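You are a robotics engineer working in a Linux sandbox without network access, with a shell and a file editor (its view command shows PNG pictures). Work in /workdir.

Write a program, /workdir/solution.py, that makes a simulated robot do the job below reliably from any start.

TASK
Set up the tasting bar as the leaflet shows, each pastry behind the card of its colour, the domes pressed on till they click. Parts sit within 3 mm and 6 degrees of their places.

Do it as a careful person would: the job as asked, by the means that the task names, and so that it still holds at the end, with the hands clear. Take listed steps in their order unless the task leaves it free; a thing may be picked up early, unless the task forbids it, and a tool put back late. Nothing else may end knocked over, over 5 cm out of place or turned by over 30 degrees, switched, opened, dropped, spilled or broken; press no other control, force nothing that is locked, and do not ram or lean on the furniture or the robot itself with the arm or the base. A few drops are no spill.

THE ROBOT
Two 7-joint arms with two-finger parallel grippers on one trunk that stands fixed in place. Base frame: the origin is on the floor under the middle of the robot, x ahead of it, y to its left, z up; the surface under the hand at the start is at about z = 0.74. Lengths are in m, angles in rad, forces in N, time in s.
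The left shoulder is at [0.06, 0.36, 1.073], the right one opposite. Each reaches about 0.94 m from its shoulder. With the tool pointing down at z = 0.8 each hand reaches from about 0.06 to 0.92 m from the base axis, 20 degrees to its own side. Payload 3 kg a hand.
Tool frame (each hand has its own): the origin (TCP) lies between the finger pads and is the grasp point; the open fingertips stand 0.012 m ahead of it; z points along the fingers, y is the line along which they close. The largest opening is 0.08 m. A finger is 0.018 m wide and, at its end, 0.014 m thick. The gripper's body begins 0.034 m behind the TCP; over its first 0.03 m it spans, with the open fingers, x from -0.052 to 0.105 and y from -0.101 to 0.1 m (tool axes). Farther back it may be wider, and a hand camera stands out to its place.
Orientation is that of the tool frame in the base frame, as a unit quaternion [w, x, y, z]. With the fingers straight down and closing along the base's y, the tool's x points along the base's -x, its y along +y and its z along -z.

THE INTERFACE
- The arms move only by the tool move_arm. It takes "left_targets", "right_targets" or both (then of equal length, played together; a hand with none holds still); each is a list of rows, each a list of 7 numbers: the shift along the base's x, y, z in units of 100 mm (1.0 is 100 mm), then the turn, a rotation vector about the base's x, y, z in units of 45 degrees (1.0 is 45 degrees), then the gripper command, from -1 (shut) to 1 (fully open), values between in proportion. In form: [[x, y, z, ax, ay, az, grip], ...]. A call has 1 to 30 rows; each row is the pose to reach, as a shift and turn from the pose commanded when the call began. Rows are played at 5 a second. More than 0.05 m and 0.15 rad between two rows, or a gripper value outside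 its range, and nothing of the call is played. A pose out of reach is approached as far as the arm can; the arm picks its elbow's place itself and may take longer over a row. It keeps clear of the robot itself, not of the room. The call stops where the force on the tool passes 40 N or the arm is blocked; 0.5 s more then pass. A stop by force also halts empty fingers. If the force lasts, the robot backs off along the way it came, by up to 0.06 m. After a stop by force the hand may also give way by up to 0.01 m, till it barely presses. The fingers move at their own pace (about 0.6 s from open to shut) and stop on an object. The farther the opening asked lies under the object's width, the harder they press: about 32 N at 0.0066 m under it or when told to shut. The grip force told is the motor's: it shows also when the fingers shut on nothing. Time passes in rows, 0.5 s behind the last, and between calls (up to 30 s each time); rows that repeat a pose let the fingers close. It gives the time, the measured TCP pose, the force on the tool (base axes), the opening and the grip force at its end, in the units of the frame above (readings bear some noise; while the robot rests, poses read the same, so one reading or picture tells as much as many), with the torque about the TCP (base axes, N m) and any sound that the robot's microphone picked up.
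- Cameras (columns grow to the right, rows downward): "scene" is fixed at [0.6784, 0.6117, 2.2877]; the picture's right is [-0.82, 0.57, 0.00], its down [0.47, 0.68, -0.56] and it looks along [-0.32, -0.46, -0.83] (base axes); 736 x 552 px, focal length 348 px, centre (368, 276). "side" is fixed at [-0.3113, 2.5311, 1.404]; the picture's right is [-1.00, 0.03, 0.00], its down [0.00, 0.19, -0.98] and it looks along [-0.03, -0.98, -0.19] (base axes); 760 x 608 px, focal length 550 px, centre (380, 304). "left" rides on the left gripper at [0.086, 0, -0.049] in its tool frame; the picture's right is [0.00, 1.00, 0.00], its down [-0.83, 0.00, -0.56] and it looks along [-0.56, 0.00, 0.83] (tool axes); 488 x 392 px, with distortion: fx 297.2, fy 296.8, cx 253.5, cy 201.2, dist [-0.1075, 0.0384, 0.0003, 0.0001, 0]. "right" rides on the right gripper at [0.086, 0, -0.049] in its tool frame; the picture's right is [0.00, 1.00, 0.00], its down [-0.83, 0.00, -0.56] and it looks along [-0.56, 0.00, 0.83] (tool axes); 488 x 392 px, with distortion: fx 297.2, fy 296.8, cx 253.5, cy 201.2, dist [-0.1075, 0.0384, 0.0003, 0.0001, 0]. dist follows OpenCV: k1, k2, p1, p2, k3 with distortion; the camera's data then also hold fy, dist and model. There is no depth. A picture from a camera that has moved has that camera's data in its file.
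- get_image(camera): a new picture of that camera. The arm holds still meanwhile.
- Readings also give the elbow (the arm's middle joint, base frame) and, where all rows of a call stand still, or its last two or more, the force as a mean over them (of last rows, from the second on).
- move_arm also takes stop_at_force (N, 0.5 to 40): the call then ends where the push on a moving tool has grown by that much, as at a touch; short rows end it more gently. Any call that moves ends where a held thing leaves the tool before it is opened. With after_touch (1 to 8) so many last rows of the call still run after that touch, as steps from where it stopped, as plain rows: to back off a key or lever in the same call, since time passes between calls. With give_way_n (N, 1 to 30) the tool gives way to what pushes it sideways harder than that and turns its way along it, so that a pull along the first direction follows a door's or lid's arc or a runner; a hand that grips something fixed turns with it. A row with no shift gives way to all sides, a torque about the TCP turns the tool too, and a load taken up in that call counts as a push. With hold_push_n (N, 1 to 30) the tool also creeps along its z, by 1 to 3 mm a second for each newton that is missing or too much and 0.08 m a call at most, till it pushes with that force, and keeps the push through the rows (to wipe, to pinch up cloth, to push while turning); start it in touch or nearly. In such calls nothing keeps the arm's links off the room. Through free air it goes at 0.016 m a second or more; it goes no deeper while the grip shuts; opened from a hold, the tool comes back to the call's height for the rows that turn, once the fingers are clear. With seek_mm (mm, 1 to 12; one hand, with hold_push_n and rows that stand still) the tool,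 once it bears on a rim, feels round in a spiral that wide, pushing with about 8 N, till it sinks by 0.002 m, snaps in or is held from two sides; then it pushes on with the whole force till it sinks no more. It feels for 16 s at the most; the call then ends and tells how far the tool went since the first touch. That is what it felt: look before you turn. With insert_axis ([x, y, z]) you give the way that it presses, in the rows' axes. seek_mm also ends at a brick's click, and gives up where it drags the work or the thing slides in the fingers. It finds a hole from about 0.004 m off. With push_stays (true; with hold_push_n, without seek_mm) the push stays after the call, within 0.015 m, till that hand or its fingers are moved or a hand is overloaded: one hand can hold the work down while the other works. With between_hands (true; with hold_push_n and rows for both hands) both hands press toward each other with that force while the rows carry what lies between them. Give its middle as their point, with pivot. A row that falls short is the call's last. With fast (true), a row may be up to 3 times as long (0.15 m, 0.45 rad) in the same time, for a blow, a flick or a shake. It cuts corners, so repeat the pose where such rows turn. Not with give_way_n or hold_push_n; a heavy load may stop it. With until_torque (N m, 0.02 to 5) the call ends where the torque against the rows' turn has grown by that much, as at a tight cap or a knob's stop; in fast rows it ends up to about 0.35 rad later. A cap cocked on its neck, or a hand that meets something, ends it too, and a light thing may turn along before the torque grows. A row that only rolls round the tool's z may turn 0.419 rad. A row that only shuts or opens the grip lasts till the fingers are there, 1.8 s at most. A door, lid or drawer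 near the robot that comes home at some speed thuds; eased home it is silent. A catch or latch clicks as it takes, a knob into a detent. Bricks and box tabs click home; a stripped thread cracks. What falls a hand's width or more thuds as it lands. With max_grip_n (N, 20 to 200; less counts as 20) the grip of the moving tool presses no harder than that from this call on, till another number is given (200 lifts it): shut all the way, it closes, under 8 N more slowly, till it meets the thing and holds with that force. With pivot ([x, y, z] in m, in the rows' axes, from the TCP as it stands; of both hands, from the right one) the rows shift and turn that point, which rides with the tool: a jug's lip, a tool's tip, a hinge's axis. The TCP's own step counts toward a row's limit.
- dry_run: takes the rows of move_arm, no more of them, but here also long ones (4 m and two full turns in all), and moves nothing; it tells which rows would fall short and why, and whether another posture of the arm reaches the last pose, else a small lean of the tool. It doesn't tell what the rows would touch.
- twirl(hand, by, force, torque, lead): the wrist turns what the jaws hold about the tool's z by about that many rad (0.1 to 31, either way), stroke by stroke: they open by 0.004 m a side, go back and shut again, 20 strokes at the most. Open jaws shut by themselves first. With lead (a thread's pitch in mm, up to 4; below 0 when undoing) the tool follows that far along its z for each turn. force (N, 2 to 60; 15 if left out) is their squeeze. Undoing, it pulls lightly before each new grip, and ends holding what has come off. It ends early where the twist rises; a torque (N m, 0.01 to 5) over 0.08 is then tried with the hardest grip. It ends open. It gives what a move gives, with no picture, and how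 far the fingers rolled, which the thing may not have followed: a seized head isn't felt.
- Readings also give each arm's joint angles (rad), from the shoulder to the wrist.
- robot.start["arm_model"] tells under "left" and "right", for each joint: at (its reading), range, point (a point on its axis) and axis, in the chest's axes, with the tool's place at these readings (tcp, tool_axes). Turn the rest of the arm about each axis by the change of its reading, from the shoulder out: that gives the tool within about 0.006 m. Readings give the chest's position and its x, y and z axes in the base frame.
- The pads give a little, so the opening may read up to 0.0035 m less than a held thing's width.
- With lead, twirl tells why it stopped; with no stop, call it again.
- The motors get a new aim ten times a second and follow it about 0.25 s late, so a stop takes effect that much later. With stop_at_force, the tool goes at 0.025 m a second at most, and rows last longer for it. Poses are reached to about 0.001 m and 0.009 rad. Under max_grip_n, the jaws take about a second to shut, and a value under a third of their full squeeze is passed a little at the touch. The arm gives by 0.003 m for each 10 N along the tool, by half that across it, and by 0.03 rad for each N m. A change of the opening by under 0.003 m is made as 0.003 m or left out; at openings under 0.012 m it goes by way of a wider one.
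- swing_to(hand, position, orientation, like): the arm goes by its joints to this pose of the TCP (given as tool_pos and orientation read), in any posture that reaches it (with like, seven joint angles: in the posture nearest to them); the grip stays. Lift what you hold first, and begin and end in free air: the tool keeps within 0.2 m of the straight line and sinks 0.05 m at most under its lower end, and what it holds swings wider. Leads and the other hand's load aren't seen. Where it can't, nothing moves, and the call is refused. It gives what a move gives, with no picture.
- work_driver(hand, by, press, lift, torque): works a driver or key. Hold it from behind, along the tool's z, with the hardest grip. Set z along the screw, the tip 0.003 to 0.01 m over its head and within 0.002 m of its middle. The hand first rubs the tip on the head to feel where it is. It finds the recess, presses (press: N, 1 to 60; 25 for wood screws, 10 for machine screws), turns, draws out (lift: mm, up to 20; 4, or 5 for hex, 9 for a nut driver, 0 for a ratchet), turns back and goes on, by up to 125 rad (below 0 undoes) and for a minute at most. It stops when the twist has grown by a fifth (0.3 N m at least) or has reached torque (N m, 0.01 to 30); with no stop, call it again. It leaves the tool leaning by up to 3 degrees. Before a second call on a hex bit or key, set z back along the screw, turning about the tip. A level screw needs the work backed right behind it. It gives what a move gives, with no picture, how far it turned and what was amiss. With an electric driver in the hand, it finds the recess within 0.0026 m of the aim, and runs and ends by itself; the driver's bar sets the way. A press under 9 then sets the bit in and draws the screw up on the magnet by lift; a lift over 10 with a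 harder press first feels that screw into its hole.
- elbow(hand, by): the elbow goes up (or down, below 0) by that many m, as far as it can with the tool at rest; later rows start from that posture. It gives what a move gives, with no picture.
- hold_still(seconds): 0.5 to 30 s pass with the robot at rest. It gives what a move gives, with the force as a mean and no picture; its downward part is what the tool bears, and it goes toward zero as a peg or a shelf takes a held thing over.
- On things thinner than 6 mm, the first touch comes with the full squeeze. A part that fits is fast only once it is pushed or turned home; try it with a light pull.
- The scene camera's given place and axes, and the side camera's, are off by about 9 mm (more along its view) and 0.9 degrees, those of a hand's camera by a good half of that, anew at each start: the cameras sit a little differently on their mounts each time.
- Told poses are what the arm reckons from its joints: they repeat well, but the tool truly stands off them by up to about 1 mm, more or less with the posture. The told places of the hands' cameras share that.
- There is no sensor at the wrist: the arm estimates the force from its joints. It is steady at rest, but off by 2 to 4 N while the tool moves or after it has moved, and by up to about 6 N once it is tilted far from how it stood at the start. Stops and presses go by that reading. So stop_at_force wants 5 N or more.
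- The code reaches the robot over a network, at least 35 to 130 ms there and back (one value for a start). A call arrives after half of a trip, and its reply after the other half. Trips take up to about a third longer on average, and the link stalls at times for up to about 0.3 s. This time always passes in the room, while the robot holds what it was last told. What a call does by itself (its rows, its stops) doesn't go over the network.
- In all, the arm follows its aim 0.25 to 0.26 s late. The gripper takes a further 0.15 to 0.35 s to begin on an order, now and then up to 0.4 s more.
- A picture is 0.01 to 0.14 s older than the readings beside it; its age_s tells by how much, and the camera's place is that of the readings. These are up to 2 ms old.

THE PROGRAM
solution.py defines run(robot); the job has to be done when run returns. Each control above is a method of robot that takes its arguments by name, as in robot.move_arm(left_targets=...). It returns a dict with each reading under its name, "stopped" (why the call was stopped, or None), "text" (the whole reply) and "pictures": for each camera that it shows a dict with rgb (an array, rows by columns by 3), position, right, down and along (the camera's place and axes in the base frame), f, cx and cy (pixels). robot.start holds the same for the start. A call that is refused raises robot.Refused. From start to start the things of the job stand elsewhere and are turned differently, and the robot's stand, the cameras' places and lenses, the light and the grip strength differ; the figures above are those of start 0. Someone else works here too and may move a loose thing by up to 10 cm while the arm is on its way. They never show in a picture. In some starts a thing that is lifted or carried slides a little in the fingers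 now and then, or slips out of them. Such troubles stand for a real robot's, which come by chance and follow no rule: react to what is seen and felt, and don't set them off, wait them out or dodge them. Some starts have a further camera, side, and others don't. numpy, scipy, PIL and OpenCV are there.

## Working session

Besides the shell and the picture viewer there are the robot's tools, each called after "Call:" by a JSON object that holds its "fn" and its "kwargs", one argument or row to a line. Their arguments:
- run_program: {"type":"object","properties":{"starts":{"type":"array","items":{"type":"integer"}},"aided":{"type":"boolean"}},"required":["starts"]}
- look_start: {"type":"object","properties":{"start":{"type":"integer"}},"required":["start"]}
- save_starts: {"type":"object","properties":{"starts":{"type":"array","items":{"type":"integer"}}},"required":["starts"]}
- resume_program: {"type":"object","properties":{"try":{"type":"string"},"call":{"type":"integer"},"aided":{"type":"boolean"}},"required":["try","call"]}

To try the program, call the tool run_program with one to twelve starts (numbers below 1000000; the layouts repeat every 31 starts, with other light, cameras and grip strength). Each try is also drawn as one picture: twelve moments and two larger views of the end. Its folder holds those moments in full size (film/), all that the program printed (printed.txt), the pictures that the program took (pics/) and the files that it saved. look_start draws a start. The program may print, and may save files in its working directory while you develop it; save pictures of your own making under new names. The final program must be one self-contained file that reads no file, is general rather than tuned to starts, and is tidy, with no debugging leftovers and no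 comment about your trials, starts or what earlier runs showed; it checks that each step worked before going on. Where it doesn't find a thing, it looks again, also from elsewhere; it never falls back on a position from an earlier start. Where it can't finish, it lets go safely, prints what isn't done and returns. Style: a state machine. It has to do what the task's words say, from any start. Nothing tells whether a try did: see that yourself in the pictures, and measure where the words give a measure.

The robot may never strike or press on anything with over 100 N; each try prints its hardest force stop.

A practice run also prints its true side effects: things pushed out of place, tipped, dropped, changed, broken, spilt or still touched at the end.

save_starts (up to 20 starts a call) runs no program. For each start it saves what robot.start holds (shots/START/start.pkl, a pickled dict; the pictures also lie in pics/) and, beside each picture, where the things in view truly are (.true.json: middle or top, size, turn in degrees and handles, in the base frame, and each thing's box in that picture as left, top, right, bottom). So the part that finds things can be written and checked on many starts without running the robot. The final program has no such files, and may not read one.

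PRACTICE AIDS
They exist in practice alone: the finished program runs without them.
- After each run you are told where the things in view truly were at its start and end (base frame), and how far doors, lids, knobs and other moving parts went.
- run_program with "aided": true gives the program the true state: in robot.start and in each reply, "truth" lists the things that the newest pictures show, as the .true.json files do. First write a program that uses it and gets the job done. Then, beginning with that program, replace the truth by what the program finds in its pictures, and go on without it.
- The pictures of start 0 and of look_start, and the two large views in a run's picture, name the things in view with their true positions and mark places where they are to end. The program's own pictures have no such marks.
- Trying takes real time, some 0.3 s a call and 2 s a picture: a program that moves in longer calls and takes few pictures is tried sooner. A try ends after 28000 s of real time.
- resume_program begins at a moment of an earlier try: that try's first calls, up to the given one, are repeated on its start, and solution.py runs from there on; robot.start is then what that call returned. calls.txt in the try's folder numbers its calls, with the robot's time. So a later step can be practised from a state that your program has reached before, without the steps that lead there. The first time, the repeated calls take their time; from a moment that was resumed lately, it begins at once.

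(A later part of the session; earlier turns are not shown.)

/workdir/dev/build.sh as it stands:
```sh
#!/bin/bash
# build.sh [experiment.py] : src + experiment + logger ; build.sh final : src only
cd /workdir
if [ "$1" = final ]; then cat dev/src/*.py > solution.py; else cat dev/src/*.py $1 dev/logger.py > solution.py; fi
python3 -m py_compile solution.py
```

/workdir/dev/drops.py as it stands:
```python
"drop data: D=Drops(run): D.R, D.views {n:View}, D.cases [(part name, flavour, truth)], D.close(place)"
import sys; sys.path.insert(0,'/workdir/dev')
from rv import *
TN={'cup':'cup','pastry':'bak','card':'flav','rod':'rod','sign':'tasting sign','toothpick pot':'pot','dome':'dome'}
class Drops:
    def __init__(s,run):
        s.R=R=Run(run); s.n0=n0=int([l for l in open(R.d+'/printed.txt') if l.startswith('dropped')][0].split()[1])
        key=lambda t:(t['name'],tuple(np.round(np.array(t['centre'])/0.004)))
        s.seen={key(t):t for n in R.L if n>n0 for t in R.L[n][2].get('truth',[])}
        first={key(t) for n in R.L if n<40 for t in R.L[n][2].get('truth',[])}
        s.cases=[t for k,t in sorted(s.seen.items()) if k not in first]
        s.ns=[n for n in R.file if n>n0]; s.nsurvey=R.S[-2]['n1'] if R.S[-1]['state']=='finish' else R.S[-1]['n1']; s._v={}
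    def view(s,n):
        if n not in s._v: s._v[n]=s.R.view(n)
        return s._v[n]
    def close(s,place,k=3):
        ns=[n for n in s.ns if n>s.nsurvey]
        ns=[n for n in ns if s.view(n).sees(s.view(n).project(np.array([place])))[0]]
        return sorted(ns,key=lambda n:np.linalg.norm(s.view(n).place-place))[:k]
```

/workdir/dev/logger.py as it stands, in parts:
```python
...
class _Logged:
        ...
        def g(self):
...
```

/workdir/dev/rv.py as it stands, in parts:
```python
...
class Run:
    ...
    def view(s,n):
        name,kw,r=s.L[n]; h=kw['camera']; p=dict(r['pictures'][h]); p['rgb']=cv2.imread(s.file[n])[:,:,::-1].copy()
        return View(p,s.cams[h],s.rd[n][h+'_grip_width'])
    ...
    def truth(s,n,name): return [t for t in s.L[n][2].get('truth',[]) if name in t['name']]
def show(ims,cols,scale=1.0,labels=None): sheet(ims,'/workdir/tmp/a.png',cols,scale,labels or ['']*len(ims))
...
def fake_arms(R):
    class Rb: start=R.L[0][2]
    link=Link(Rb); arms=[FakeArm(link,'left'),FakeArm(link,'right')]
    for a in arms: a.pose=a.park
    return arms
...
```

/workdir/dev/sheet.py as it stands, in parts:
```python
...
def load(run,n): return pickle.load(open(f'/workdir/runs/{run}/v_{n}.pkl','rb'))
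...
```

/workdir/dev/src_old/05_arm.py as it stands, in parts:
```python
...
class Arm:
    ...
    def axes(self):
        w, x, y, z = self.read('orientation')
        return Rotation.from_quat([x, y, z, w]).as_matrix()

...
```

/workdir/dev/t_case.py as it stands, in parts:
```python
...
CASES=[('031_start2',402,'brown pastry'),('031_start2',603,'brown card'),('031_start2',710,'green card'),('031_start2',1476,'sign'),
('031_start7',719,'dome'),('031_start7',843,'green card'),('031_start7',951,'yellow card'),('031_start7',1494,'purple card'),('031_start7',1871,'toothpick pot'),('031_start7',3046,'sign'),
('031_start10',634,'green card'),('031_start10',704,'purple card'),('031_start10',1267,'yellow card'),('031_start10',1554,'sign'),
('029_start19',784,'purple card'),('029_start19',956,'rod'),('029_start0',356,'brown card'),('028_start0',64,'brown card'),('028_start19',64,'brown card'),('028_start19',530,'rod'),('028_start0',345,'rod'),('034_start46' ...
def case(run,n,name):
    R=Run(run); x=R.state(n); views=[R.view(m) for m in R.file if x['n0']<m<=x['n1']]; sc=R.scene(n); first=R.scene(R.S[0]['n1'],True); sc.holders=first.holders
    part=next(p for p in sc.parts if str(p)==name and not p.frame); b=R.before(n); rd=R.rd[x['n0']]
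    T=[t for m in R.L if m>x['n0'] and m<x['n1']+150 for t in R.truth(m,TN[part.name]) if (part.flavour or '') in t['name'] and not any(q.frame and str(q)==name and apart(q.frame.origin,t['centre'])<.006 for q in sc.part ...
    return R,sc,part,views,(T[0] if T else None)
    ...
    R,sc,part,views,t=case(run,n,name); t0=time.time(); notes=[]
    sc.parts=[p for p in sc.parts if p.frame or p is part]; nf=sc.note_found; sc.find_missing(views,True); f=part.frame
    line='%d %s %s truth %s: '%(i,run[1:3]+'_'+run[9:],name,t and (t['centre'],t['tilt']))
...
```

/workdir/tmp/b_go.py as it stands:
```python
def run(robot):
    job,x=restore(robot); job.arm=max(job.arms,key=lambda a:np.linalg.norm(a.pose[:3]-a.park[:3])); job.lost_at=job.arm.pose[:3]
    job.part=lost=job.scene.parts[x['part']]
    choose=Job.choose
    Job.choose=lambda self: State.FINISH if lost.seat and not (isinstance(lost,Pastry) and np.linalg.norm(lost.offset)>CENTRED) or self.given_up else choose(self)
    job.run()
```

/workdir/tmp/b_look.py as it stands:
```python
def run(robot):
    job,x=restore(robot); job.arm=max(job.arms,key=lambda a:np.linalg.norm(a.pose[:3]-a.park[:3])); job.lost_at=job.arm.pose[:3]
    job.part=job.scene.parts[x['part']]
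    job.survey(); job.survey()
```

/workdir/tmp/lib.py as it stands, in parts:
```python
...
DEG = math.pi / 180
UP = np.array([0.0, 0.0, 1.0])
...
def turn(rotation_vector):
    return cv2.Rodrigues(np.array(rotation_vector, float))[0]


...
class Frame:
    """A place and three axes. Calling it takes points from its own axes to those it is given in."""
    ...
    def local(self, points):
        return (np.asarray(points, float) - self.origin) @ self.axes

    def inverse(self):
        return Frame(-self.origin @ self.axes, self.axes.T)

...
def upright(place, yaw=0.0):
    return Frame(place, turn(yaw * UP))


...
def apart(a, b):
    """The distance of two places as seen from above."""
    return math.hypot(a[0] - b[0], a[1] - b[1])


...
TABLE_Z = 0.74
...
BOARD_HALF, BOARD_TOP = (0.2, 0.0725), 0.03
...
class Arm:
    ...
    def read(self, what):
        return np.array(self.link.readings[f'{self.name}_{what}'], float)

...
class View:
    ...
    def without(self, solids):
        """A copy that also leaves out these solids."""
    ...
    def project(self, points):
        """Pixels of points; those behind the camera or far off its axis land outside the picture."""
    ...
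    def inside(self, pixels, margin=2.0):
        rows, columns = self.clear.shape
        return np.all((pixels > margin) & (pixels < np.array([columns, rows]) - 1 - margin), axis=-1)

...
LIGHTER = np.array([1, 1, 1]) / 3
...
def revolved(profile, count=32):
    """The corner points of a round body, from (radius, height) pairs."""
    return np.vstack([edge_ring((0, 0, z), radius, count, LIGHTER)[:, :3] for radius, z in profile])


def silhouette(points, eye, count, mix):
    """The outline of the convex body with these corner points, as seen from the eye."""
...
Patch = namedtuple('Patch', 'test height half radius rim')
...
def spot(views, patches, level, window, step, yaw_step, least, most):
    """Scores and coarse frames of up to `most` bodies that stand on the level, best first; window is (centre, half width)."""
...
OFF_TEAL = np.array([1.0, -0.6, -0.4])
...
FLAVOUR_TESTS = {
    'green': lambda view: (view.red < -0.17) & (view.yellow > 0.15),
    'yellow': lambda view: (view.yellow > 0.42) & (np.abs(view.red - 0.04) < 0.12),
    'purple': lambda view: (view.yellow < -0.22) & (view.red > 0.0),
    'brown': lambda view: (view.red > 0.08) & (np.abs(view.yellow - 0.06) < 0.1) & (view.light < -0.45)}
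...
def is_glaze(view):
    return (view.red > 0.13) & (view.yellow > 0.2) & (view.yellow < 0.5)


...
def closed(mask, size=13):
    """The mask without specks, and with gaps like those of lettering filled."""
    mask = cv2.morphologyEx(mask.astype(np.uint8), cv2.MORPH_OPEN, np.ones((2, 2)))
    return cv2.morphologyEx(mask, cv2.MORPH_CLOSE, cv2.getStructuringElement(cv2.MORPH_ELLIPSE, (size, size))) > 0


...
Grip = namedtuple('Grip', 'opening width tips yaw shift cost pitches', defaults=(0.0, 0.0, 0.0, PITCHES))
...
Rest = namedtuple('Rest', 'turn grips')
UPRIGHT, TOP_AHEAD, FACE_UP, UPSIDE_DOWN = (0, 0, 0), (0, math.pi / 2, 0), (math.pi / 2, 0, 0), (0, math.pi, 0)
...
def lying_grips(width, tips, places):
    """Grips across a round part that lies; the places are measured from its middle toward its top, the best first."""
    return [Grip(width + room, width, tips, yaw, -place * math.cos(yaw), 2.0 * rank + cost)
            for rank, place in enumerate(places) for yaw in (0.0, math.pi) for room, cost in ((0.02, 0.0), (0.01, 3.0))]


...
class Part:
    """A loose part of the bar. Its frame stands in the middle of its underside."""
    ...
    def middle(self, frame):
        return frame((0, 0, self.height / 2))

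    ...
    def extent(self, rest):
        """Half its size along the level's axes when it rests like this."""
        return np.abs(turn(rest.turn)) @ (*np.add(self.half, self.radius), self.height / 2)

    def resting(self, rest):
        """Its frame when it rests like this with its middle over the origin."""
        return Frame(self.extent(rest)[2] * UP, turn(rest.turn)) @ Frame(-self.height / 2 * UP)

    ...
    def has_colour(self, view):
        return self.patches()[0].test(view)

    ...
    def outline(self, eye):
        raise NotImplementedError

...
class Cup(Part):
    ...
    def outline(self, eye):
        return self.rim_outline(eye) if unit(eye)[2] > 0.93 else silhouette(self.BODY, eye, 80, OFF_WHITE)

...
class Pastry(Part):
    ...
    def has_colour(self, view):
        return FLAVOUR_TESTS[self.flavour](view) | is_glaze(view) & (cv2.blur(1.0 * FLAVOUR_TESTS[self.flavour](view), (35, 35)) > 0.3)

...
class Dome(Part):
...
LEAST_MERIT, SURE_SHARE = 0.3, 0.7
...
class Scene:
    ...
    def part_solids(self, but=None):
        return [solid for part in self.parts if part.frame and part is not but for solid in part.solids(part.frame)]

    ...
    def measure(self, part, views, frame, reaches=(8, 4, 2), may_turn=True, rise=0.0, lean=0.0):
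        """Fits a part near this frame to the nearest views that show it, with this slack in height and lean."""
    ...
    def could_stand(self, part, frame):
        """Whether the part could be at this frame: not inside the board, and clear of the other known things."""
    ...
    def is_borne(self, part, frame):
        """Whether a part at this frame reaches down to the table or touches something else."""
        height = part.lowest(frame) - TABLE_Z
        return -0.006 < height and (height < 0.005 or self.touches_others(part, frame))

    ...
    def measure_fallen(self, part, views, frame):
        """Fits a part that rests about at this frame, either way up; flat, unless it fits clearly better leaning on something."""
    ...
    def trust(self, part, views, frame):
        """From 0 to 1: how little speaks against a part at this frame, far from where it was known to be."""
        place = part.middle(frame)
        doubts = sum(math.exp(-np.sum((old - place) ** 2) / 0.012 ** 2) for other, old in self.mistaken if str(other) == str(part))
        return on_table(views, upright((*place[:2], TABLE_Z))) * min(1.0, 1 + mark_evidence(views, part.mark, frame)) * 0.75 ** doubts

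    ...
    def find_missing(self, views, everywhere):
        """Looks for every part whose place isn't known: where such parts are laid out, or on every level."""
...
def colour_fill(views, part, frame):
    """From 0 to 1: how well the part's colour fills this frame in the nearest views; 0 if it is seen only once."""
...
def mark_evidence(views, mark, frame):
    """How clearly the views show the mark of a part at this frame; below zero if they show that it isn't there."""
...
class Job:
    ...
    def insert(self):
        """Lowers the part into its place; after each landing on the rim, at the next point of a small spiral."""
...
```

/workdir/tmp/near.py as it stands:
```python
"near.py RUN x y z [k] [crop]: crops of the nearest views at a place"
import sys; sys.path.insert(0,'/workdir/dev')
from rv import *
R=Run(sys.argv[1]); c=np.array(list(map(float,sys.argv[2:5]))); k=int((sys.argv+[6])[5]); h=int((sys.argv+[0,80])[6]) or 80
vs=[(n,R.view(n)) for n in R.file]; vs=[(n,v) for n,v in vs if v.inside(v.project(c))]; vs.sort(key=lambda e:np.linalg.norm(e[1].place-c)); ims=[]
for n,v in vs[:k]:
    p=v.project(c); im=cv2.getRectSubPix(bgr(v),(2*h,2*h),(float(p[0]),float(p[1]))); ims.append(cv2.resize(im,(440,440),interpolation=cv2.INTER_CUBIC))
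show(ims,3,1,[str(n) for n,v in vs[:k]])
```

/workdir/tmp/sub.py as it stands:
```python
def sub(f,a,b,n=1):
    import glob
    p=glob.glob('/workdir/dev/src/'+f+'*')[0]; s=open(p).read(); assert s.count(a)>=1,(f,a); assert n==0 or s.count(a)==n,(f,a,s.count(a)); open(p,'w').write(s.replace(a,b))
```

```bash
cd /workdir; python3 tmp/near.py 037_start10 .56 -.102 .786 3 60; cp tmp/a.png tmp/b.png; python3 tmp/mkexp.py 035_start46 89 tmp/b_look.py
```

```text
(no output)
```

Call:
{"fn": "resume_program", "kwargs": {
  "try": "035_start46",
  "call": 89,
  "aided": true
}}

```text
start 46: the program ran to its end; ended at 256 s after 93 calls; force stops 0; side effects: none; picture: runs/038_start46/film.png
truly, at the start (base frame, m): tasting board middle [0.643, -0.032, 0.755], turned -91.0 degrees; sample cup middle [0.515, 0.213, 0.75], turned 22.0 degrees; green bakpia pastry middle [0.812, 0.186, 0.756], turned 90.0 degrees; green flavour card middle [0.78, -0.24, 0.768], turned -90.0 degrees; sample cup middle [0.502, 0.334, 0.75], turned 58.0 degrees; yellow bakpia pastry middle [0.811, 0.306, 0.756], turned 90.0 degrees; yellow flavour card middle [0.78, -0.4, 0.768], turned -90.0 degrees; sample cup middle [0.604, 0.282, 0.75], turned 117.0 degrees; purple bakpia pastry middle [0.813, 0.126, 0.756], turned 90.0 degrees; purple flavour card middle [0.78, -0.16, 0.768], turned -90.0 degrees; sample cup middle [0.712, 0.386, 0.75], turned 27.0 degrees; brown bakpia pastry middle [0.812, 0.246, 0.756], turned 90.0 degrees; brown flavour card middle [0.78, -0.32, 0.768], turned -90.0 degrees; sign rod middle [0.791, 0.007, 0.813], turned 73.0 degrees; sign rod middle [0.77, -0.06, 0.813], turned 73.0 degrees; tasting sign middle [0.446, 0.03, 0.762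], turned 38.0 degrees
truly, at the end (base frame, m): tasting board middle [0.643, -0.032, 0.755], turned -91.0 degrees; sample cup middle [0.647, 0.113, 0.772], turned 21.0 degrees; green bakpia pastry middle [0.812, 0.186, 0.756], turned 90.0 degrees; green flavour card middle [0.78, -0.24, 0.768], turned -90.0 degrees; sample cup middle [0.502, 0.334, 0.75], turned 58.0 degrees; yellow bakpia pastry middle [0.811, 0.306, 0.756], turned 90.0 degrees; yellow flavour card middle [0.78, -0.4, 0.768], turned -90.0 degrees; sample cup middle [0.642, 0.113, 0.792], turned 115.0 degrees; purple bakpia pastry middle [0.813, 0.126, 0.756], turned 90.0 degrees; sample cup middle [0.712, 0.386, 0.75], turned 27.0 degrees; brown bakpia pastry middle [0.812, 0.246, 0.756], turned 90.0 degrees; brown flavour card middle [0.78, -0.32, 0.768], turned -90.0 degrees; sign rod middle [0.791, 0.007, 0.813], turned 73.0 degrees; sign rod middle [0.77, -0.06, 0.813], turned 73.0 degrees; tasting sign middle [0.446, 0.03, 0.762], turned 38.0 degrees; toothpick pot middle [0.661, -0.405, 0.772], turned -130.0 degrees
```

```bash
cd /workdir; python3 tmp/near.py 038_start46 .649 .111 .792 3 60; python3 -c "
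import cv2,numpy as np
cv2.imwrite('tmp/a.png',np.vstack([cv2.imread('tmp/b.png'),cv2.imread('tmp/a.png')]))"; python3 - <<'E'
import sys; sys.path.insert(0,'/workdir/dev')
from rv import *
R=Run('037_start10'); print([(t['centre'],t['tilt']) for n in R.file for t in R.truth(n,'brown bak')][:1])
R=Run('038_start46'); print({(tuple(t['centre']),t['tilt']) for n in R.file for t in R.truth(n,'cup')})
E
```

```text
[([0.56, -0.102, 0.786], 90)]
{((0.712, 0.386, 0.75), 0), ((0.642, 0.113, 0.792), 0), ((0.647, 0.113, 0.772), 0), ((0.502, 0.334, 0.75), 0)}
```

View /workdir/tmp/a.png

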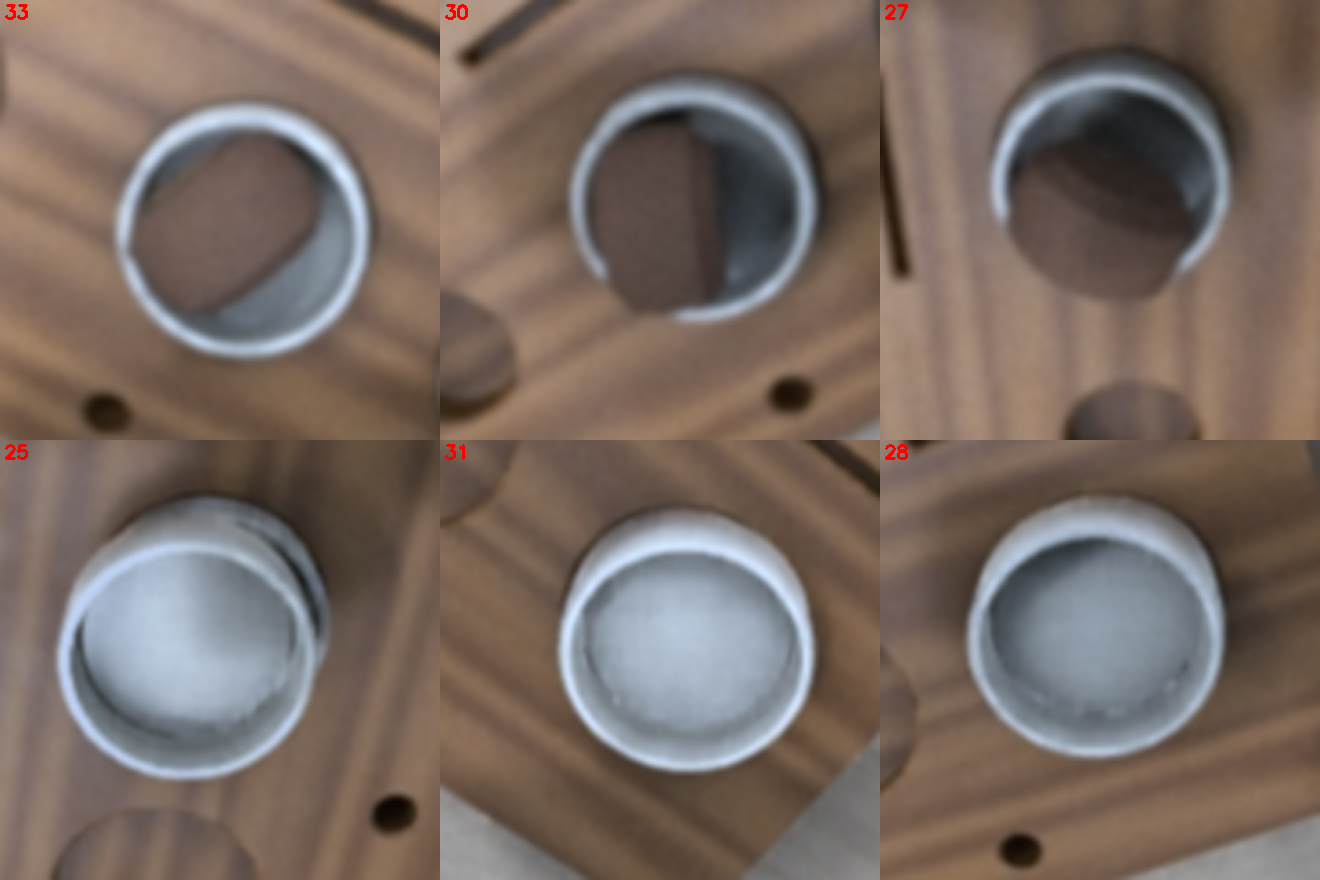

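```bash
cd /workdir; cp -r dev/src dev/src_v6; cat > tmp/e.py <<'E'
from sub import sub
sub('25',"""        \"\"\"Its frame when it rests like this with its middle over the origin.\"\"\"
        return Frame(self.extent(rest)[2] * UP, turn(rest.turn)) @ Frame(-self.height / 2 * UP)
""","""        \"\"\"Its frame when it rests like this with its hub over the origin.\"\"\"
        frame = Frame((0, 0, 0), turn(rest.turn)) @ Frame(-self.hub * self.height * UP)
        return Frame(-self.lowest(frame) * UP) @ frame
""")
sub('25',"""    mark = None
""","""    hub = 0.5               # the share of its height at which the middle of its colour lies
    spins = (0.0,)          # turns about the vertical that have to be tried, as its colour doesn't show them
    mark = None
""")
sub('25',"the places are measured from its middle toward its top","the places are measured from its hub toward its top")
sub('25',"""Rest(TOP_AHEAD, lying_grips(0.0365, 0.004, (0.008, 0.0))),""","""Rest(TOP_AHEAD, lying_grips(0.0365, 0.004, (0.008, 0.0))
                  + [Grip(0.052, 0.0365, 0.0165, yaw, pitches=[0]) for yaw in (0.0, math.pi)]),""")
sub('25',"""    rests = [Rest(UPRIGHT, [Grip(0.04, 0.0145, 0.029)])]
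""","""    hub, spins = 0.85, np.arange(0, 360, 20) * DEG
    # Tipped over, it lies on its knob and shoulder. It is taken by its skirt and set on its rim, from where it drops upright.
    rests = [Rest(UPRIGHT, [Grip(0.04, 0.0145, 0.029)]), Rest((0, 36 * DEG, 0), []),
             Rest((0, 133 * DEG, 0), lying_grips(0.057, 0.02, [-0.018]))]
    SHELL = revolved([(0.0295, 0), (0.028, 0.015), (0.021, 0.025), (0.007, 0.04)])
""")
sub('25',"""    def patches(self):
        return [Patch(is_teal, 0.035, (0, 0), 0.008, 0.008)]
""","""    @property
    def grip_force(self):
        return 20.0 if self.is_askew else Part.grip_force

    def lowest(self, frame):
        return frame(self.SHELL)[:, 2].min()

    def patches(self):
        return self.resting_patches(self.rests[0])

    def resting_patches(self, rest):
        return [Patch(is_teal, self.resting(rest)(0.035 * UP)[2], (0, 0), 0.008, 0.008)]
""")
sub('25',"""        return outline[(outline[:, 2] > 0.039) | (outline[:, 2] < 0.0255)]
""","""        return outline[(outline[:, 2] > 0.039) | (outline[:, 2] < 0.0255)]

    def lying_outline(self, eye):
        return silhouette(np.vstack([self.KNOB, self.STEM]), eye, 60, OFF_TEAL)
""")
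sub('30',"""            fits = [self.measure(part, views, start, (12, 6, 3, 2))]
""","""            hub = Frame(start(part.hub * part.height * UP))
            fits = [self.measure(part, views, upright(hub.origin, spin) @ hub.inverse() @ start, (12, 6, 3, 2)) for spin in part.spins]
""")
sub('30',"""        found, bare = [], [view.without(self.part_solids()) for view in views]
        for rest, height in itertools.product(part.rests, (0.0, 0.02, BOARD_TOP, 0.055)):
            yaw_step = part.yaw_step or (rest.turn == TOP_AHEAD) * 6 * DEG
            for _, place in spot(bare, part.resting_patches(rest), TABLE_Z + height, None, 0.003, yaw_step, 0.2, 4):
                frame, share, *_ = self.measure_fallen(part, views, place @ part.resting(rest))
                if share > 0.55 and self.is_borne(part, frame) and self.could_stand(part, frame):
                    found.append((share * colour_fill(bare, part, frame) * self.trust(part, views, frame), frame))
        return found
""","""        def bare(level):
            return [view.without(solid for solid in others if solid.bounds[1][2] > level + 0.013) for view in views]

        found, others = [], self.part_solids()
        for rest, level in itertools.product([rest for rest in part.rests if rest.grips], TABLE_Z + np.array([0, 0.02, BOARD_TOP, 0.052])):
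            yaw_step = part.yaw_step or (rest.turn == TOP_AHEAD) * 6 * DEG
            for _, place in spot(bare(level), part.resting_patches(rest), level, None, 0.003, yaw_step, 0.2, 5):
                frame, share, *_ = self.measure_fallen(part, views, place @ part.resting(rest))
                if share > 0.55 and self.is_borne(part, frame) and self.could_stand(part, frame):
                    found.append((share * colour_fill(bare(part.lowest(frame) + 0.003), part, frame) * self.trust(part, views, frame), frame))
        return found
""")
E
(cd tmp; python3 e.py); python3 - <<'E'
s=open('/workdir/dev/t_case.py').read()
a=s.index('CASES=['); b=s.index('def case')
s=s[:a]+"CASES=[('036_start7',5,'dome'),('036_start7',60,'dome'),('037_start10',5,'brown pastry'),('037_start10',70,'brown pastry'),('038_start46',5,'cup'),('038_start46',70,'cup'),\n]\n"+s[b:]
s=s.replace("apart(q.frame.origin,t['centre'])<.006","np.linalg.norm(q.middle(q.frame)-t['centre'])<.008")
open('/workdir/dev/t_case.py','w').write(s)
E
python3 dev/t_case.py all
```

```text
0 36_7 dome truth None: t133 errNone 75s NO PLAN 232s
1 36_7 dome truth None: t133 errNone 70s NO PLAN 210s
2 37_10 brown pastry truth ([0.56, -0.102, 0.786], 90): NOT FOUND 32s 32s
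3 37_10 brown pastry truth ([0.56, -0.102, 0.786], 90): NOT FOUND 23s 23s
4 38_46 cup truth ([0.642, 0.113, 0.792], 0): t0 err[0, 1, 0] 8s l0>0[6] l0>0[3] 9s
5 38_46 cup truth ([0.642, 0.113, 0.792], 0): t0 err[0, 1, 0] 5s l0>0[6] l0>0[3] 6s
```

```bash
cd /workdir; cat > tmp/dbg_fall.py <<'E'
import sys; sys.path.insert(0,'/workdir/dev')
from t_case import *
i=int(sys.argv[1]); run,n,name=CASES[i]
R,sc,part,views,t=case(run,n,name); print(t and (t['centre'],t['yaw'],t['tilt']), len(views))
sc.parts=[p for p in sc.parts if p.frame or p is part]; others=sc.part_solids()
bare=lambda level:[v.without(s for s in others if s.bounds[1][2]>level+.013) for v in views]
for rest,height in itertools.product([r for r in part.rests if r.grips],(0.0,0.02,BOARD_TOP,0.052)):
    ys=part.yaw_step or (rest.turn==TOP_AHEAD)*6*DEG
    for k,(s,place) in enumerate(spot(bare(TABLE_Z+height),part.resting_patches(rest),TABLE_Z+height,None,0.003,ys,0.05,12)):
        if t and apart(place.origin,t['centre'])>0.04: continue
        f,share,count,seen=sc.measure_fallen(part,views,place@part.resting(rest))
        print(np.round(np.array(rest.turn)/DEG),height,'#%d score %.2f'%(k,s),np.round(place.origin[:2],3),round(place.yaw/DEG),'share %.2f'%share,count,'tilt %.0f'%(f.tilt/DEG),'err',t and np.round((part.middle(f)-t['centre'])*1e3),sc.is_borne(part,f),sc.could_stand(part,f),'fill %.2f trust %.2f mark %.2f'%(colour_fill(bare(part.lowest(f)+.003),part,f),sc.trust(part,views,f),mark_evidence(views,part.mark,f)))
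if t:
    c=np.array(t['centre']); near=sorted([v for v in views if v.inside(v.project(c))],key=lambda v:np.linalg.norm(v.place-c))[:5]
    ims=[]; crop=lambda im,v:cv2.resize(cv2.getRectSubPix(im,(int(max(.13,2.6*part.half[0])*297/np.linalg.norm(v.place-c)),)*2,tuple(map(float,v.project(c)))),(290,290),interpolation=cv2.INTER_CUBIC)
    for v in near: ims.append(crop(bgr(v),v))
    for v in near: ims.append(crop(cv2.cvtColor((part.has_colour(v)*255).astype(np.uint8),cv2.COLOR_GRAY2BGR),v))
    show(ims,5,1)
E
python3 tmp/dbg_fall.py 2 | cut -c1-190
```

```text
([0.56, -0.102, 0.786], 146.0, 90) 15
[ 0. 90.  0.] 0.03 #0 score 0.66 [ 0.559 -0.101] 54 share 0.53 105 tilt 90 err [-0.  1.  3.] True True fill 0.65 trust 1.00 mark 0.00
[ 0. 90.  0.] 0.052 #0 score 0.44 [ 0.559 -0.095] 54 share 0.55 125 tilt 90 err [-0.  0.  2.] True True fill 0.65 trust 1.00 mark 0.00
[  0. 180.   0.] 0.0 #8 score 0.25 [ 0.58  -0.107] 0 share 0.34 85 tilt 166 err [1. 8. 5.] True True fill 0.48 trust 1.00 mark 0.00
[  0. 180.   0.] 0.03 #0 score 0.57 [ 0.559 -0.104] 0 share 0.34 68 tilt 180 err [ 0.  6. -4.] True True fill 0.48 trust 1.00 mark 0.00
[  0. 180.   0.] 0.052 #0 score 0.50 [ 0.559 -0.098] 0 share 0.34 84 tilt 167 err [1. 8. 5.] True True fill 0.48 trust 1.00 mark 0.00
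```

View /workdir/tmp/a.png

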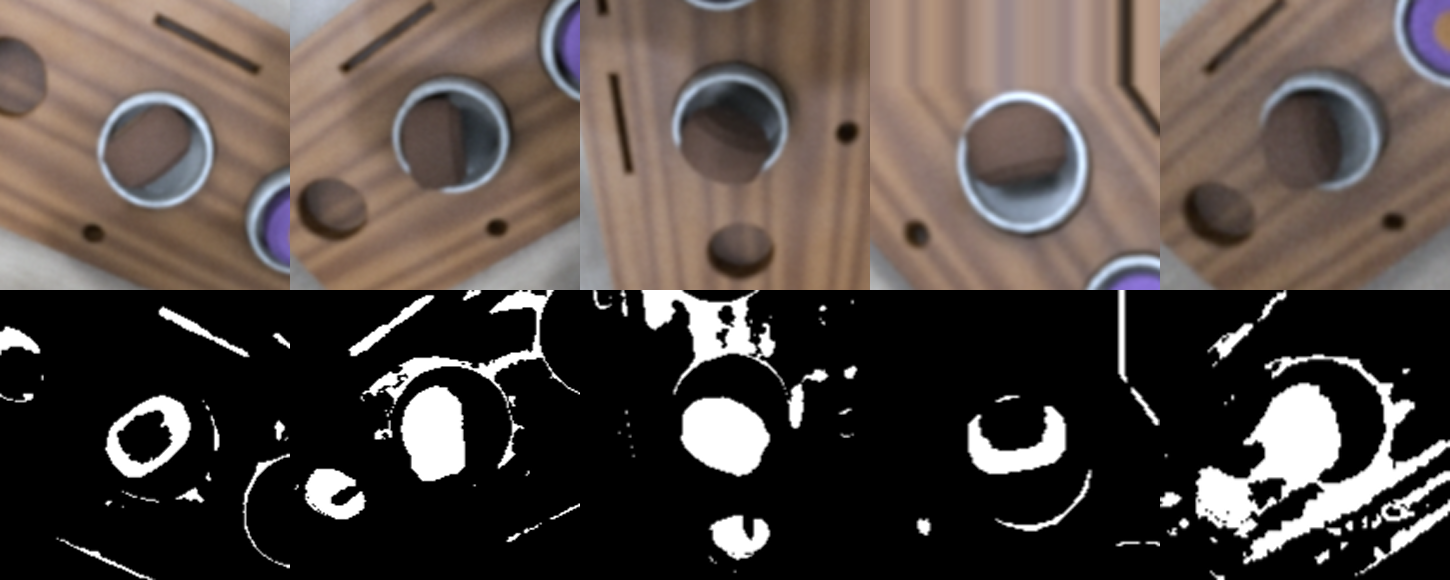

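```bash
cd /workdir; cat > tmp/e.py <<'E'
from sub import sub
sub('25',"""+ [Grip(0.052, 0.0365, 0.0165, yaw, pitches=[0]) for yaw in (0.0, math.pi)]),""","""+ [Grip(0.052, 0.0365, 0.011 + 0.0025 * k, yaw, 0.0, 4.0 * k, [0]) for k in range(3) for yaw in (0.0, math.pi)]),""")
sub('25',"""        return FLAVOUR_TESTS[self.flavour](view) | is_glaze(view) & (cv2.blur(1.0 * FLAVOUR_TESTS[self.flavour](view), (35, 35)) > 0.3)
""","""        return closed(FLAVOUR_TESTS[self.flavour](view), 35)
""")
sub('30',"""                if share > 0.55 and self.is_borne(part, frame) and self.could_stand(part, frame):
                    found.append((share * colour_fill(bare(part.lowest(frame) + 0.003), part, frame) * self.trust(part, views, frame), frame))
""","""                if share > 0.35 and self.is_borne(part, frame) and self.could_stand(part, frame):
                    fill = colour_fill(bare(part.lowest(frame) + 0.003), part, frame)
                    found.append((share * min(1.0, share / SURE_SHARE) * fill * self.trust(part, views, frame), frame))
""")
sub('30',"""            fits = [self.measure(part, views, upright(hub.origin, spin) @ hub.inverse() @ start, (12, 6, 3, 2)) for spin in part.spins]
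""","""            spun = [upright(hub.origin, spin) @ hub.inverse() @ start for spin in part.spins if start.tilt > 90 * DEG]
            fits = [self.measure(part, views, guess, (12, 6, 3, 2)) for guess in [start] + spun]
""")
sub('25',"    spins = (0.0,)          #","    spins = ()              #")
sub('25',"np.arange(0, 360, 20) * DEG","np.arange(20, 360, 20) * DEG")
sub('30',"def find_missing(self, views, everywhere):","def find_missing(self, views, everywhere, least_merit=LEAST_MERIT):")
sub('30',"if group and merit > LEAST_MERIT and","if group and merit > least_merit and")
sub('50',"scene.find_missing(self.views, everywhere=self.surveys > 1)","scene.find_missing(self.views, self.surveys > 1, LEAST_MERIT / self.rounds)")
E
(cd tmp; python3 e.py); sed -i 's/sc.find_missing(views,True);/sc.find_missing(views,True); part.frame or (sc.find_missing(views,True,.15),print("(weak)",end=""));/' dev/t_case.py; python3 dev/t_case.py 2 3; cat > tmp/q5.py <<'E'
import sys; sys.path.insert(0,'/workdir/dev')
from t_case import *
ims=[]
for i in (0,1):
    R,sc,part,views,t=case(*CASES[i]); t0=time.time(); sc.find_missing(views,True); f=part.frame; print(f(.034*UP),f.axes[:,2],math.atan2(f.axes[1,2],f.axes[0,2])/DEG,time.time()-t0)
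    pickle.dump((f.origin,f.axes),open('/workdir/tmp/dome%d.pkl'%i,'wb'))
    hub=Frame(f(.034*UP)); print(' '.join('%.2f'%sc.measure(part,views,upright(hub.origin,s*DEG)@hub.inverse()@f,(12,6,3,2)).share for s in range(-60,61,10)))
    c=part.middle(f)
    for n in (54,51,45,86,92):
        v=R.view(n); h=int(.045/np.linalg.norm(v.place-c)*297); p=v.project(c); im=cv2.getRectSubPix(bgr(v),(2*h,2*h),(float(p[0]),float(p[1]))); im=cv2.resize(im,(300,300),interpolation=cv2.INTER_CUBIC).astype(float); im=np.clip((im-im.mean())*2+128,0,255).astype(np.uint8)
        o=np.vstack([part.lying_outline(f.local(v.place))[::3],silhouette(part.SHELL[:96],f.local(v.place),30,LIGHTER)])
        for q in (v.project(f(o[:,:3]))-p)*150/h+150: cv2.circle(im,tuple(q.round().astype(int).tolist()),1,(0,0,255),-1)
        ims.append(im)
show(ims,5,1)
E
python3 tmp/q5.py
```

```text
2 37_10 brown pastry truth ([0.56, -0.102, 0.786], 90): t90 err[0, 1, 3] 34s l-20>70[21] l0>0[5] 37s
(weak)3 37_10 brown pastry truth ([0.56, -0.102, 0.786], 90): NOT FOUND 49s 49s
[ 0.64350761 -0.23454954  0.74922044] [ 0.01644392 -0.73116881 -0.68199836] -88.71164022850796 36.273836851119995
0.88 0.93 0.95 0.96 0.97 0.94 0.97 0.97 0.96 0.96 0.95 0.94 0.94
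[ 0.6432832  -0.23454217  0.74922044] [ 0.13574517 -0.71864559 -0.68199836] -79.30341224897329 46.26398587226868
0.77 0.82 0.84 0.81 0.83 0.84 0.87 0.85 0.81 0.81 0.73 0.69 0.67
```

View /workdir/tmp/a.png

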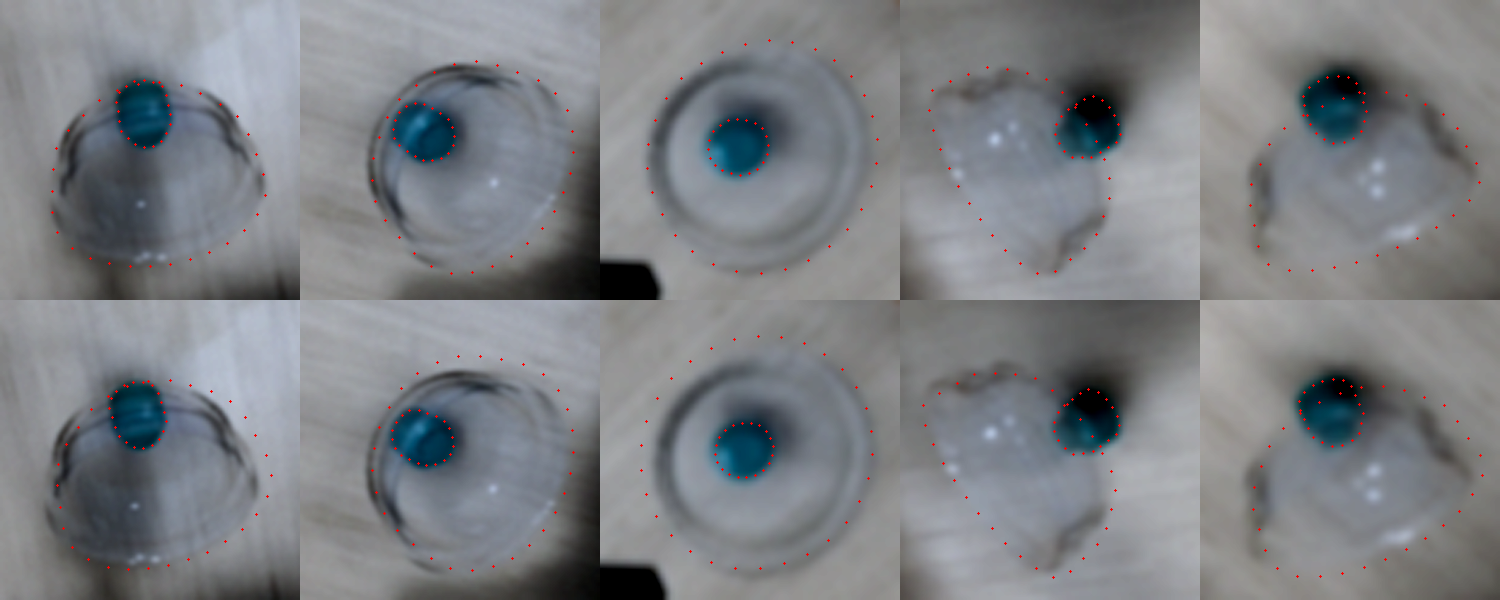

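```bash
cd /workdir; cat > tmp/e.py <<'E'
from sub import sub
sub('25',"""        return closed(FLAVOUR_TESTS[self.flavour](view), 35)
""","""        dough = FLAVOUR_TESTS[self.flavour](view)
        return dough | is_glaze(view) & (cv2.blur(1.0 * dough, (35, 35)) > 0.3)
""")
sub('25',"SHELL = revolved([(0.0295, 0), (0.028, 0.015), (0.021, 0.025), (0.007, 0.04)])","SHELL = revolved([(0.029, 0), (0.029, 0.005), (0.0255, 0.018), (0.019, 0.025)])")
sub('25',"return frame(self.SHELL)[:, 2].min()","return frame(np.vstack([self.SHELL, self.KNOB]))[:, 2].min()")
E
(cd tmp; python3 e.py); cat > tmp/q5.py <<'E'
import sys; sys.path.insert(0,'/workdir/dev')
from t_case import *
f=Frame(*pickle.load(open('/workdir/tmp/dome0.pkl','rb')))
for i in (0,1):
    R,sc,part,views,t=case(*CASES[i]); hub=Frame(f(.034*UP))
    for k,cnt in ((0,0),(2,60),(4,60)):
        part.lying_outline=lambda eye:np.vstack([Dome.lying_outline(part,eye)]+([silhouette(part.SHELL,eye,cnt,k*np.array([.6,.4,-1]))*np.r_[[1]*6,3,3,3,1,1,1]] if k else []))
        fs=[sc.measure(part,views,upright(hub.origin,s*DEG)@hub.inverse()@f,(12,6,3,2)) for s in range(-70,71,20)]
        print(k,' '.join('%.2f/%d'%(g.share,math.atan2(g.frame.axes[1,2],g.frame.axes[0,2])/DEG) for g in fs))
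part.frame=f; part.is_askew=True; arms=fake_arms(R); why(sc,arms,part)
E
python3 tmp/q5.py
```

```text
0 0.83/-115 0.93/-102 0.96/-85 0.94/-96 0.97/-78 0.96/-82 0.94/-72 0.92/-69
2 0.49/-99 0.50/-102 0.51/-91 0.51/-89 0.52/-91 0.52/-89 0.50/-72 0.32/5
4 0.47/-116 0.56/-103 0.66/-91 0.66/-91 0.67/-90 0.67/-90 0.67/-90 0.45/-58
0 0.67/-140 0.80/-128 0.84/-112 0.82/-92 0.87/-78 0.81/-65 0.71/-48 0.66/-32
2 0.33/-139 0.36/-130 0.39/-115 0.41/-88 0.41/-88 0.38/-57 0.37/-56 0.31/-29
4 0.48/-110 0.52/-91 0.50/-90 0.51/-89 0.53/-89 0.53/-88 0.45/-68 0.47/-69
 pick ok left grip 0 0.018 [-102.    2.   14.] 3.3
 pick ok right grip 0 0.018 [-89.   0.   0.] 0.7
 pick ok right grip 180 -0.018 [91.  0.  0.] 0.2
 pick ok left grip 0 0.018 [-105.   13.   22.] 7.3
 pick ok right grip 0 0.018 [-89.  10.   0.] 0.7
 pick ok left grip 0 0.018 [-89. -10.   0.] 2.4
 pick ok right grip 0 0.018 [-89. -10.   0.] 0.9
 pick ok right grip 180 -0.018 [91. 10. -0.] 0.0
 pick ok right grip 180 -0.018 [ 91. -10.  -0.] 0.2
 pick ok right grip 0 0.018 [-89.  20.   0.] 0.5
 pick ok left grip 0 0.018 [-89. -20.  -0.] 1.4
 pick ok right grip 0 0.018 [-89. -20.  -0.] 2.9
 pick ok left grip 180 -0.018 [ 64.  15. -22.] 12.1
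 pick ok right grip 180 -0.018 [91. 20.  0.] 0.0
 pick ok right grip 180 -0.018 [ 91. -20.   0.] 0.2
 pick ok right grip 0 0.018 [-89.  28.  -0.] 0.4
 pick ok left grip 180 -0.018 [-238.   22.   23.] 12.1
 pick ok right grip 180 -0.018 [91. 28. -0.] 0.1
 pick ok left grip 0 0.018 [-102.    2.   14.] 3.3
 pick ok right grip 0 0.018 [-89.   0.   0.] 0.7
 pick ok right grip 180 -0.018 [91.  0.  0.] 0.2
 pick ok right grip 0 0.018 [-89.  35.  -0.] 0.3
 pick ok right grip 180 -0.018 [91. 35. -0.] 1.8
 pick ok left grip 0 0.018 [-105.   13.   22.] 5.8
 pick ok right grip 0 0.018 [-89.  10.   0.] 0.7
 pick ok left grip 0 0.018 [-89. -10.   0.] 2.4
 pick ok right grip 0 0.018 [-89. -10.   0.] 0.9
 pick ok right grip 180 -0.018 [91. 10. -0.] 0.0
 pick ok right grip 180 -0.018 [ 91. -10.  -0.] 0.2
 pick ok right grip 0 0.018 [-89.  42.   0.] 0.3
 pick ok right grip 0 0.018 [-89.  48.   0.] 0.5
 pick ok right grip 0 0.018 [-89.  20.   0.] 0.5
 pick ok left grip 0 0.018 [-89. -20.  -0.] 1.4
 pick ok right grip 0 0.018 [-89. -20.  -0.] 2.9
 pick ok left grip 180 -0.018 [ 64.  15. -22.] 10.9
 pick ok right grip 180 -0.018 [91. 20.  0.] 0.0
 pick ok right grip 180 -0.018 [ 91. -20.   0.] 0.2
 pick ok right grip 0 0.018 [-89.  28.  -0.] 0.4
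 pick ok left grip 180 -0.018 [-238.   22.   23.] 10.9
 pick ok right grip 180 -0.018 [91. 28. -0.] 0.1
 pick ok right grip 0 0.018 [-89.  35.  -0.] 0.3
 pick ok right grip 180 -0.018 [91. 35. -0.] 1.8
 pick ok right grip 0 0.018 [-89.  42.   0.] 0.3
 pick ok right grip 0 0.018 [-89.  48.   0.] 0.5
```

```bash
cd /workdir; cat > tmp/e.py <<'E'
from sub import sub
sub('25',"""Rest((0, 36 * DEG, 0), []),
             Rest((0, 133 * DEG, 0), lying_grips(0.057, 0.02, [-0.018]))]""","""Rest((0, 42 * DEG, 0), []),
             Rest((0, 133 * DEG, 0), [Grip(0.076, 0.057, 0.021, math.pi, -0.0175, pitches=(-35, -38))] + lying_grips(0.057, 0.021, [-0.022]))]""")
sub('25',"""        return silhouette(np.vstack([self.KNOB, self.STEM]), eye, 60, OFF_TEAL)
""","""        shell = silhouette(self.SHELL, eye, 60, OFF_CLEAR)
        shell[:, 6:9] *= 3
        return np.vstack([silhouette(np.vstack([self.KNOB, self.STEM]), eye, 80, OFF_TEAL), shell])
""")
sub('25',"OFF_TEAL = np.array([1.0, -0.6, -0.4])","OFF_TEAL, OFF_CLEAR = np.array([1.0, -0.6, -0.4]), np.array([2.4, 1.6, -4.0])")
E
(cd tmp; python3 e.py); python3 dev/t_case.py 0 2
```

```text
0 36_7 dome truth None: t133 errNone 59s r-38>53[19] r32>-10[3] r-10>-10[3] 64s
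(weak)2 37_10 brown pastry truth ([0.56, -0.102, 0.786], 90): t90 err[0, 0, 2] 60s l-20>70[24] l0>0[5] 63s
```

```bash
cd /workdir; python3 tmp/mkexp.py 035_start7 756 tmp/b_go.py
```

```text
(no output)
```

Call:
{"fn": "resume_program", "kwargs": {
  "try": "035_start7",
  "call": 756,
  "aided": true
}}

```text
start 7: the program crashed; ended at 1179 s after 54 calls; force stops 0; side effects: taste bakpia3 broken; picture: runs/039_start7/film.png
truly, at the start (base frame, m): tasting board middle [0.633, 0.052, 0.755], turned -89.0 degrees; sample cup middle [0.357, 0.306, 0.75], turned 157.0 degrees; green bakpia pastry middle [0.836, 0.26, 0.756], turned 63.0 degrees; green flavour card middle [0.771, -0.127, 0.768], turned -87.0 degrees; sample cup middle [0.584, 0.373, 0.75], turned 119.0 degrees; yellow bakpia pastry middle [0.891, 0.367, 0.756], turned 63.0 degrees; yellow flavour card middle [0.779, -0.287, 0.768], turned -87.0 degrees; sample cup middle [0.45, 0.043, 0.75], turned 164.0 degrees; purple bakpia pastry middle [0.809, 0.207, 0.756], turned 63.0 degrees; purple flavour card middle [0.767, -0.047, 0.768], turned -87.0 degrees; sample cup middle [0.404, 0.216, 0.75], turned 26.0 degrees; brown bakpia pastry middle [0.863, 0.314, 0.756], turned 63.0 degrees; brown flavour card middle [0.775, -0.207, 0.768], turned -87.0 degrees; sign rod middle [0.748, 0.11, 0.813], turned 95.0 degrees; sign rod middle [0.754, 0.04, 0.813], turned 95.0 degrees; tasting sign middle [0.515, 0.016, 0.762], turned -91.0 degrees
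truly, at the end (base frame, m): tasting board middle [0.633, 0.052, 0.755], turned -89.0 degrees; sample cup middle [0.63, 0.119, 0.772], turned 158.0 degrees; green bakpia pastry middle [0.631, 0.198, 0.779], turned 56.0 degrees; green flavour card middle [0.771, -0.127, 0.768], turned -87.0 degrees; sample cup middle [0.63, 0.197, 0.772], turned 120.0 degrees; yellow bakpia pastry middle [0.631, 0.12, 0.779], turned 67.0 degrees; yellow flavour card middle [0.779, -0.287, 0.768], turned -87.0 degrees; sample cup middle [0.634, 0.042, 0.772], turned 170.0 degrees; purple bakpia pastry middle [0.634, 0.042, 0.779], turned 66.0 degrees; purple flavour card middle [0.767, -0.047, 0.768], turned -87.0 degrees; sample cup middle [0.635, -0.037, 0.772], turned 21.0 degrees; brown bakpia pastry middle [0.635, -0.038, 0.779], turned 68.0 degrees; brown flavour card middle [0.775, -0.207, 0.768], turned -87.0 degrees; sign rod middle [0.748, 0.11, 0.813], turned 95.0 degrees; sign rod middle [0.754, 0.04, 0.813], turned 95.0 degrees; tasting sign middle [0.515, 0.016, 0.762], turned -91.0 degrees
Traceback (most recent call last):
  File "solution.py", line 2310, in run
    _run(LOG)
    ~~~~^^^^^
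  File "solution.py", line 2257, in run
    job.run()
    ~~~~~~~^^
  File "solution.py", line 1862, in run
    state = getattr(self, state.name.lower())()
  File "solution.py", line 2256, in <lambda>
    Job.choose=lambda self: State.FINISH if lost.seat and not (isinstance(lost,Pastry) and np.linalg.norm(lost.offset)>CENTRED) or self.given_up else choose(self)
                                                                                                                                                      ~~~~~~^^^^^^
  File "solution.py", line 2279, in g
    n=LOG.n; notes.clear(); r=f(self); p=self.plan
                              ~^^^^^^
  File "solution.py", line 2035, in choose
    and np.linalg.norm(part.offset) > CENTRED and self.nudges[part] < MOST_NUDGES):
        ~~~~~~~~~~~~~~^^^^^^^^^^^^^
TypeError: unsupported operand type(s) for *: 'NoneType' and 'NoneType'
```

```bash
cd /workdir; cut -c1-150 runs/039_start7/trace.txt; python3 tmp/mkexp.py 035_start10 597 tmp/b_go.py
```

```text
0 1179 survey > CHOOSE dome r Rpa(1.4,0.5 1.00 302) Rpa(0.0,0.8 0.98 309) Rpa(1.1,0.8 0.89 250) Rdo(0.2,-1.3 0.87 139) missing 
```

Call:
{"fn": "resume_program", "kwargs": {
  "try": "035_start10",
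  "call": 597,
  "aided": true
}}

```text
start 10: the program crashed; ended at 997 s after 95 calls; force stops 0; side effects: none; picture: runs/040_start10/film.png
truly, at the start (base frame, m): tasting board middle [0.574, -0.008, 0.755], turned -97.0 degrees; sample cup middle [0.811, 0.459, 0.75], turned 5.0 degrees; green bakpia pastry middle [0.749, 0.207, 0.756], turned 91.0 degrees; green flavour card middle [0.722, -0.158, 0.768], turned -89.0 degrees; sample cup middle [0.874, 0.236, 0.75], turned 154.0 degrees; yellow bakpia pastry middle [0.746, 0.327, 0.756], turned 91.0 degrees; yellow flavour card middle [0.723, -0.318, 0.768], turned -89.0 degrees; sample cup middle [0.482, 0.357, 0.75], turned -43.0 degrees; purple bakpia pastry middle [0.75, 0.147, 0.756], turned 91.0 degrees; purple flavour card middle [0.721, -0.078, 0.768], turned -89.0 degrees; sample cup middle [0.63, 0.419, 0.75], turned -102.0 degrees; brown bakpia pastry middle [0.747, 0.267, 0.756], turned 91.0 degrees; brown flavour card middle [0.722, -0.238, 0.768], turned -89.0 degrees; sign rod middle [0.78, 0.055, 0.813], turned 90.0 degrees; sign rod middle [0.78, -0.015, 0.813], turned 90.0 degrees; tasting sign middle [0.363, 0.01, 0.762], turned -109.0 degrees
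truly, at the end (base frame, m): tasting board middle [0.574, -0.007, 0.755], turned -97.0 degrees; sample cup middle [0.573, -0.018, 0.772], turned 7.0 degrees; green bakpia pastry middle [0.591, 0.137, 0.779], turned 102.0 degrees; green flavour card middle [0.722, -0.158, 0.768], turned -89.0 degrees; sample cup middle [0.563, -0.097, 0.772], turned 157.0 degrees; yellow bakpia pastry middle [0.582, 0.06, 0.779], turned 96.0 degrees; yellow flavour card middle [0.723, -0.318, 0.768], turned -89.0 degrees; sample cup middle [0.582, 0.06, 0.772], turned -40.0 degrees; purple bakpia pastry middle [0.573, -0.018, 0.779], turned 102.0 degrees; purple flavour card middle [0.721, -0.078, 0.768], turned -89.0 degrees; sample cup middle [0.591, 0.137, 0.772], turned -97.0 degrees; brown bakpia pastry middle [0.56, -0.102, 0.786], turned 146.0 degrees; brown flavour card middle [0.722, -0.238, 0.768], turned -89.0 degrees; sign rod middle [0.78, 0.055, 0.813], turned 90.0 degrees; sign rod middle [0.78, -0.015, 0.813], turned 90.0 degrees; tasting sign middle [0.363, 0.01, 0.762], turned -109.0 degrees
Traceback (most recent call last):
  File "solution.py", line 2310, in run
    _run(LOG)
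    ~~~~^^^^^
  File "solution.py", line 2257, in run
    job.run()
    ~~~~~~~^^
  File "solution.py", line 1862, in run
    state = getattr(self, state.name.lower())()
  File "solution.py", line 2256, in <lambda>
    Job.choose=lambda self: State.FINISH if lost.seat and not (isinstance(lost,Pastry) and np.linalg.norm(lost.offset)>CENTRED) or self.given_up else choose(self)
                                                                                                                                                      ~~~~~~^^^^^^
  File "solution.py", line 2279, in g
    n=LOG.n; notes.clear(); r=f(self); p=self.plan
                              ~^^^^^^
  File "solution.py", line 2035, in choose
    and np.linalg.norm(part.offset) > CENTRED and self.nudges[part] < MOST_NUDGES):
        ~~~~~~~~~~~~~~^^^^^^^^^^^^^
TypeError: unsupported operand type(s) for *: 'NoneType' and 'NoneType'
```

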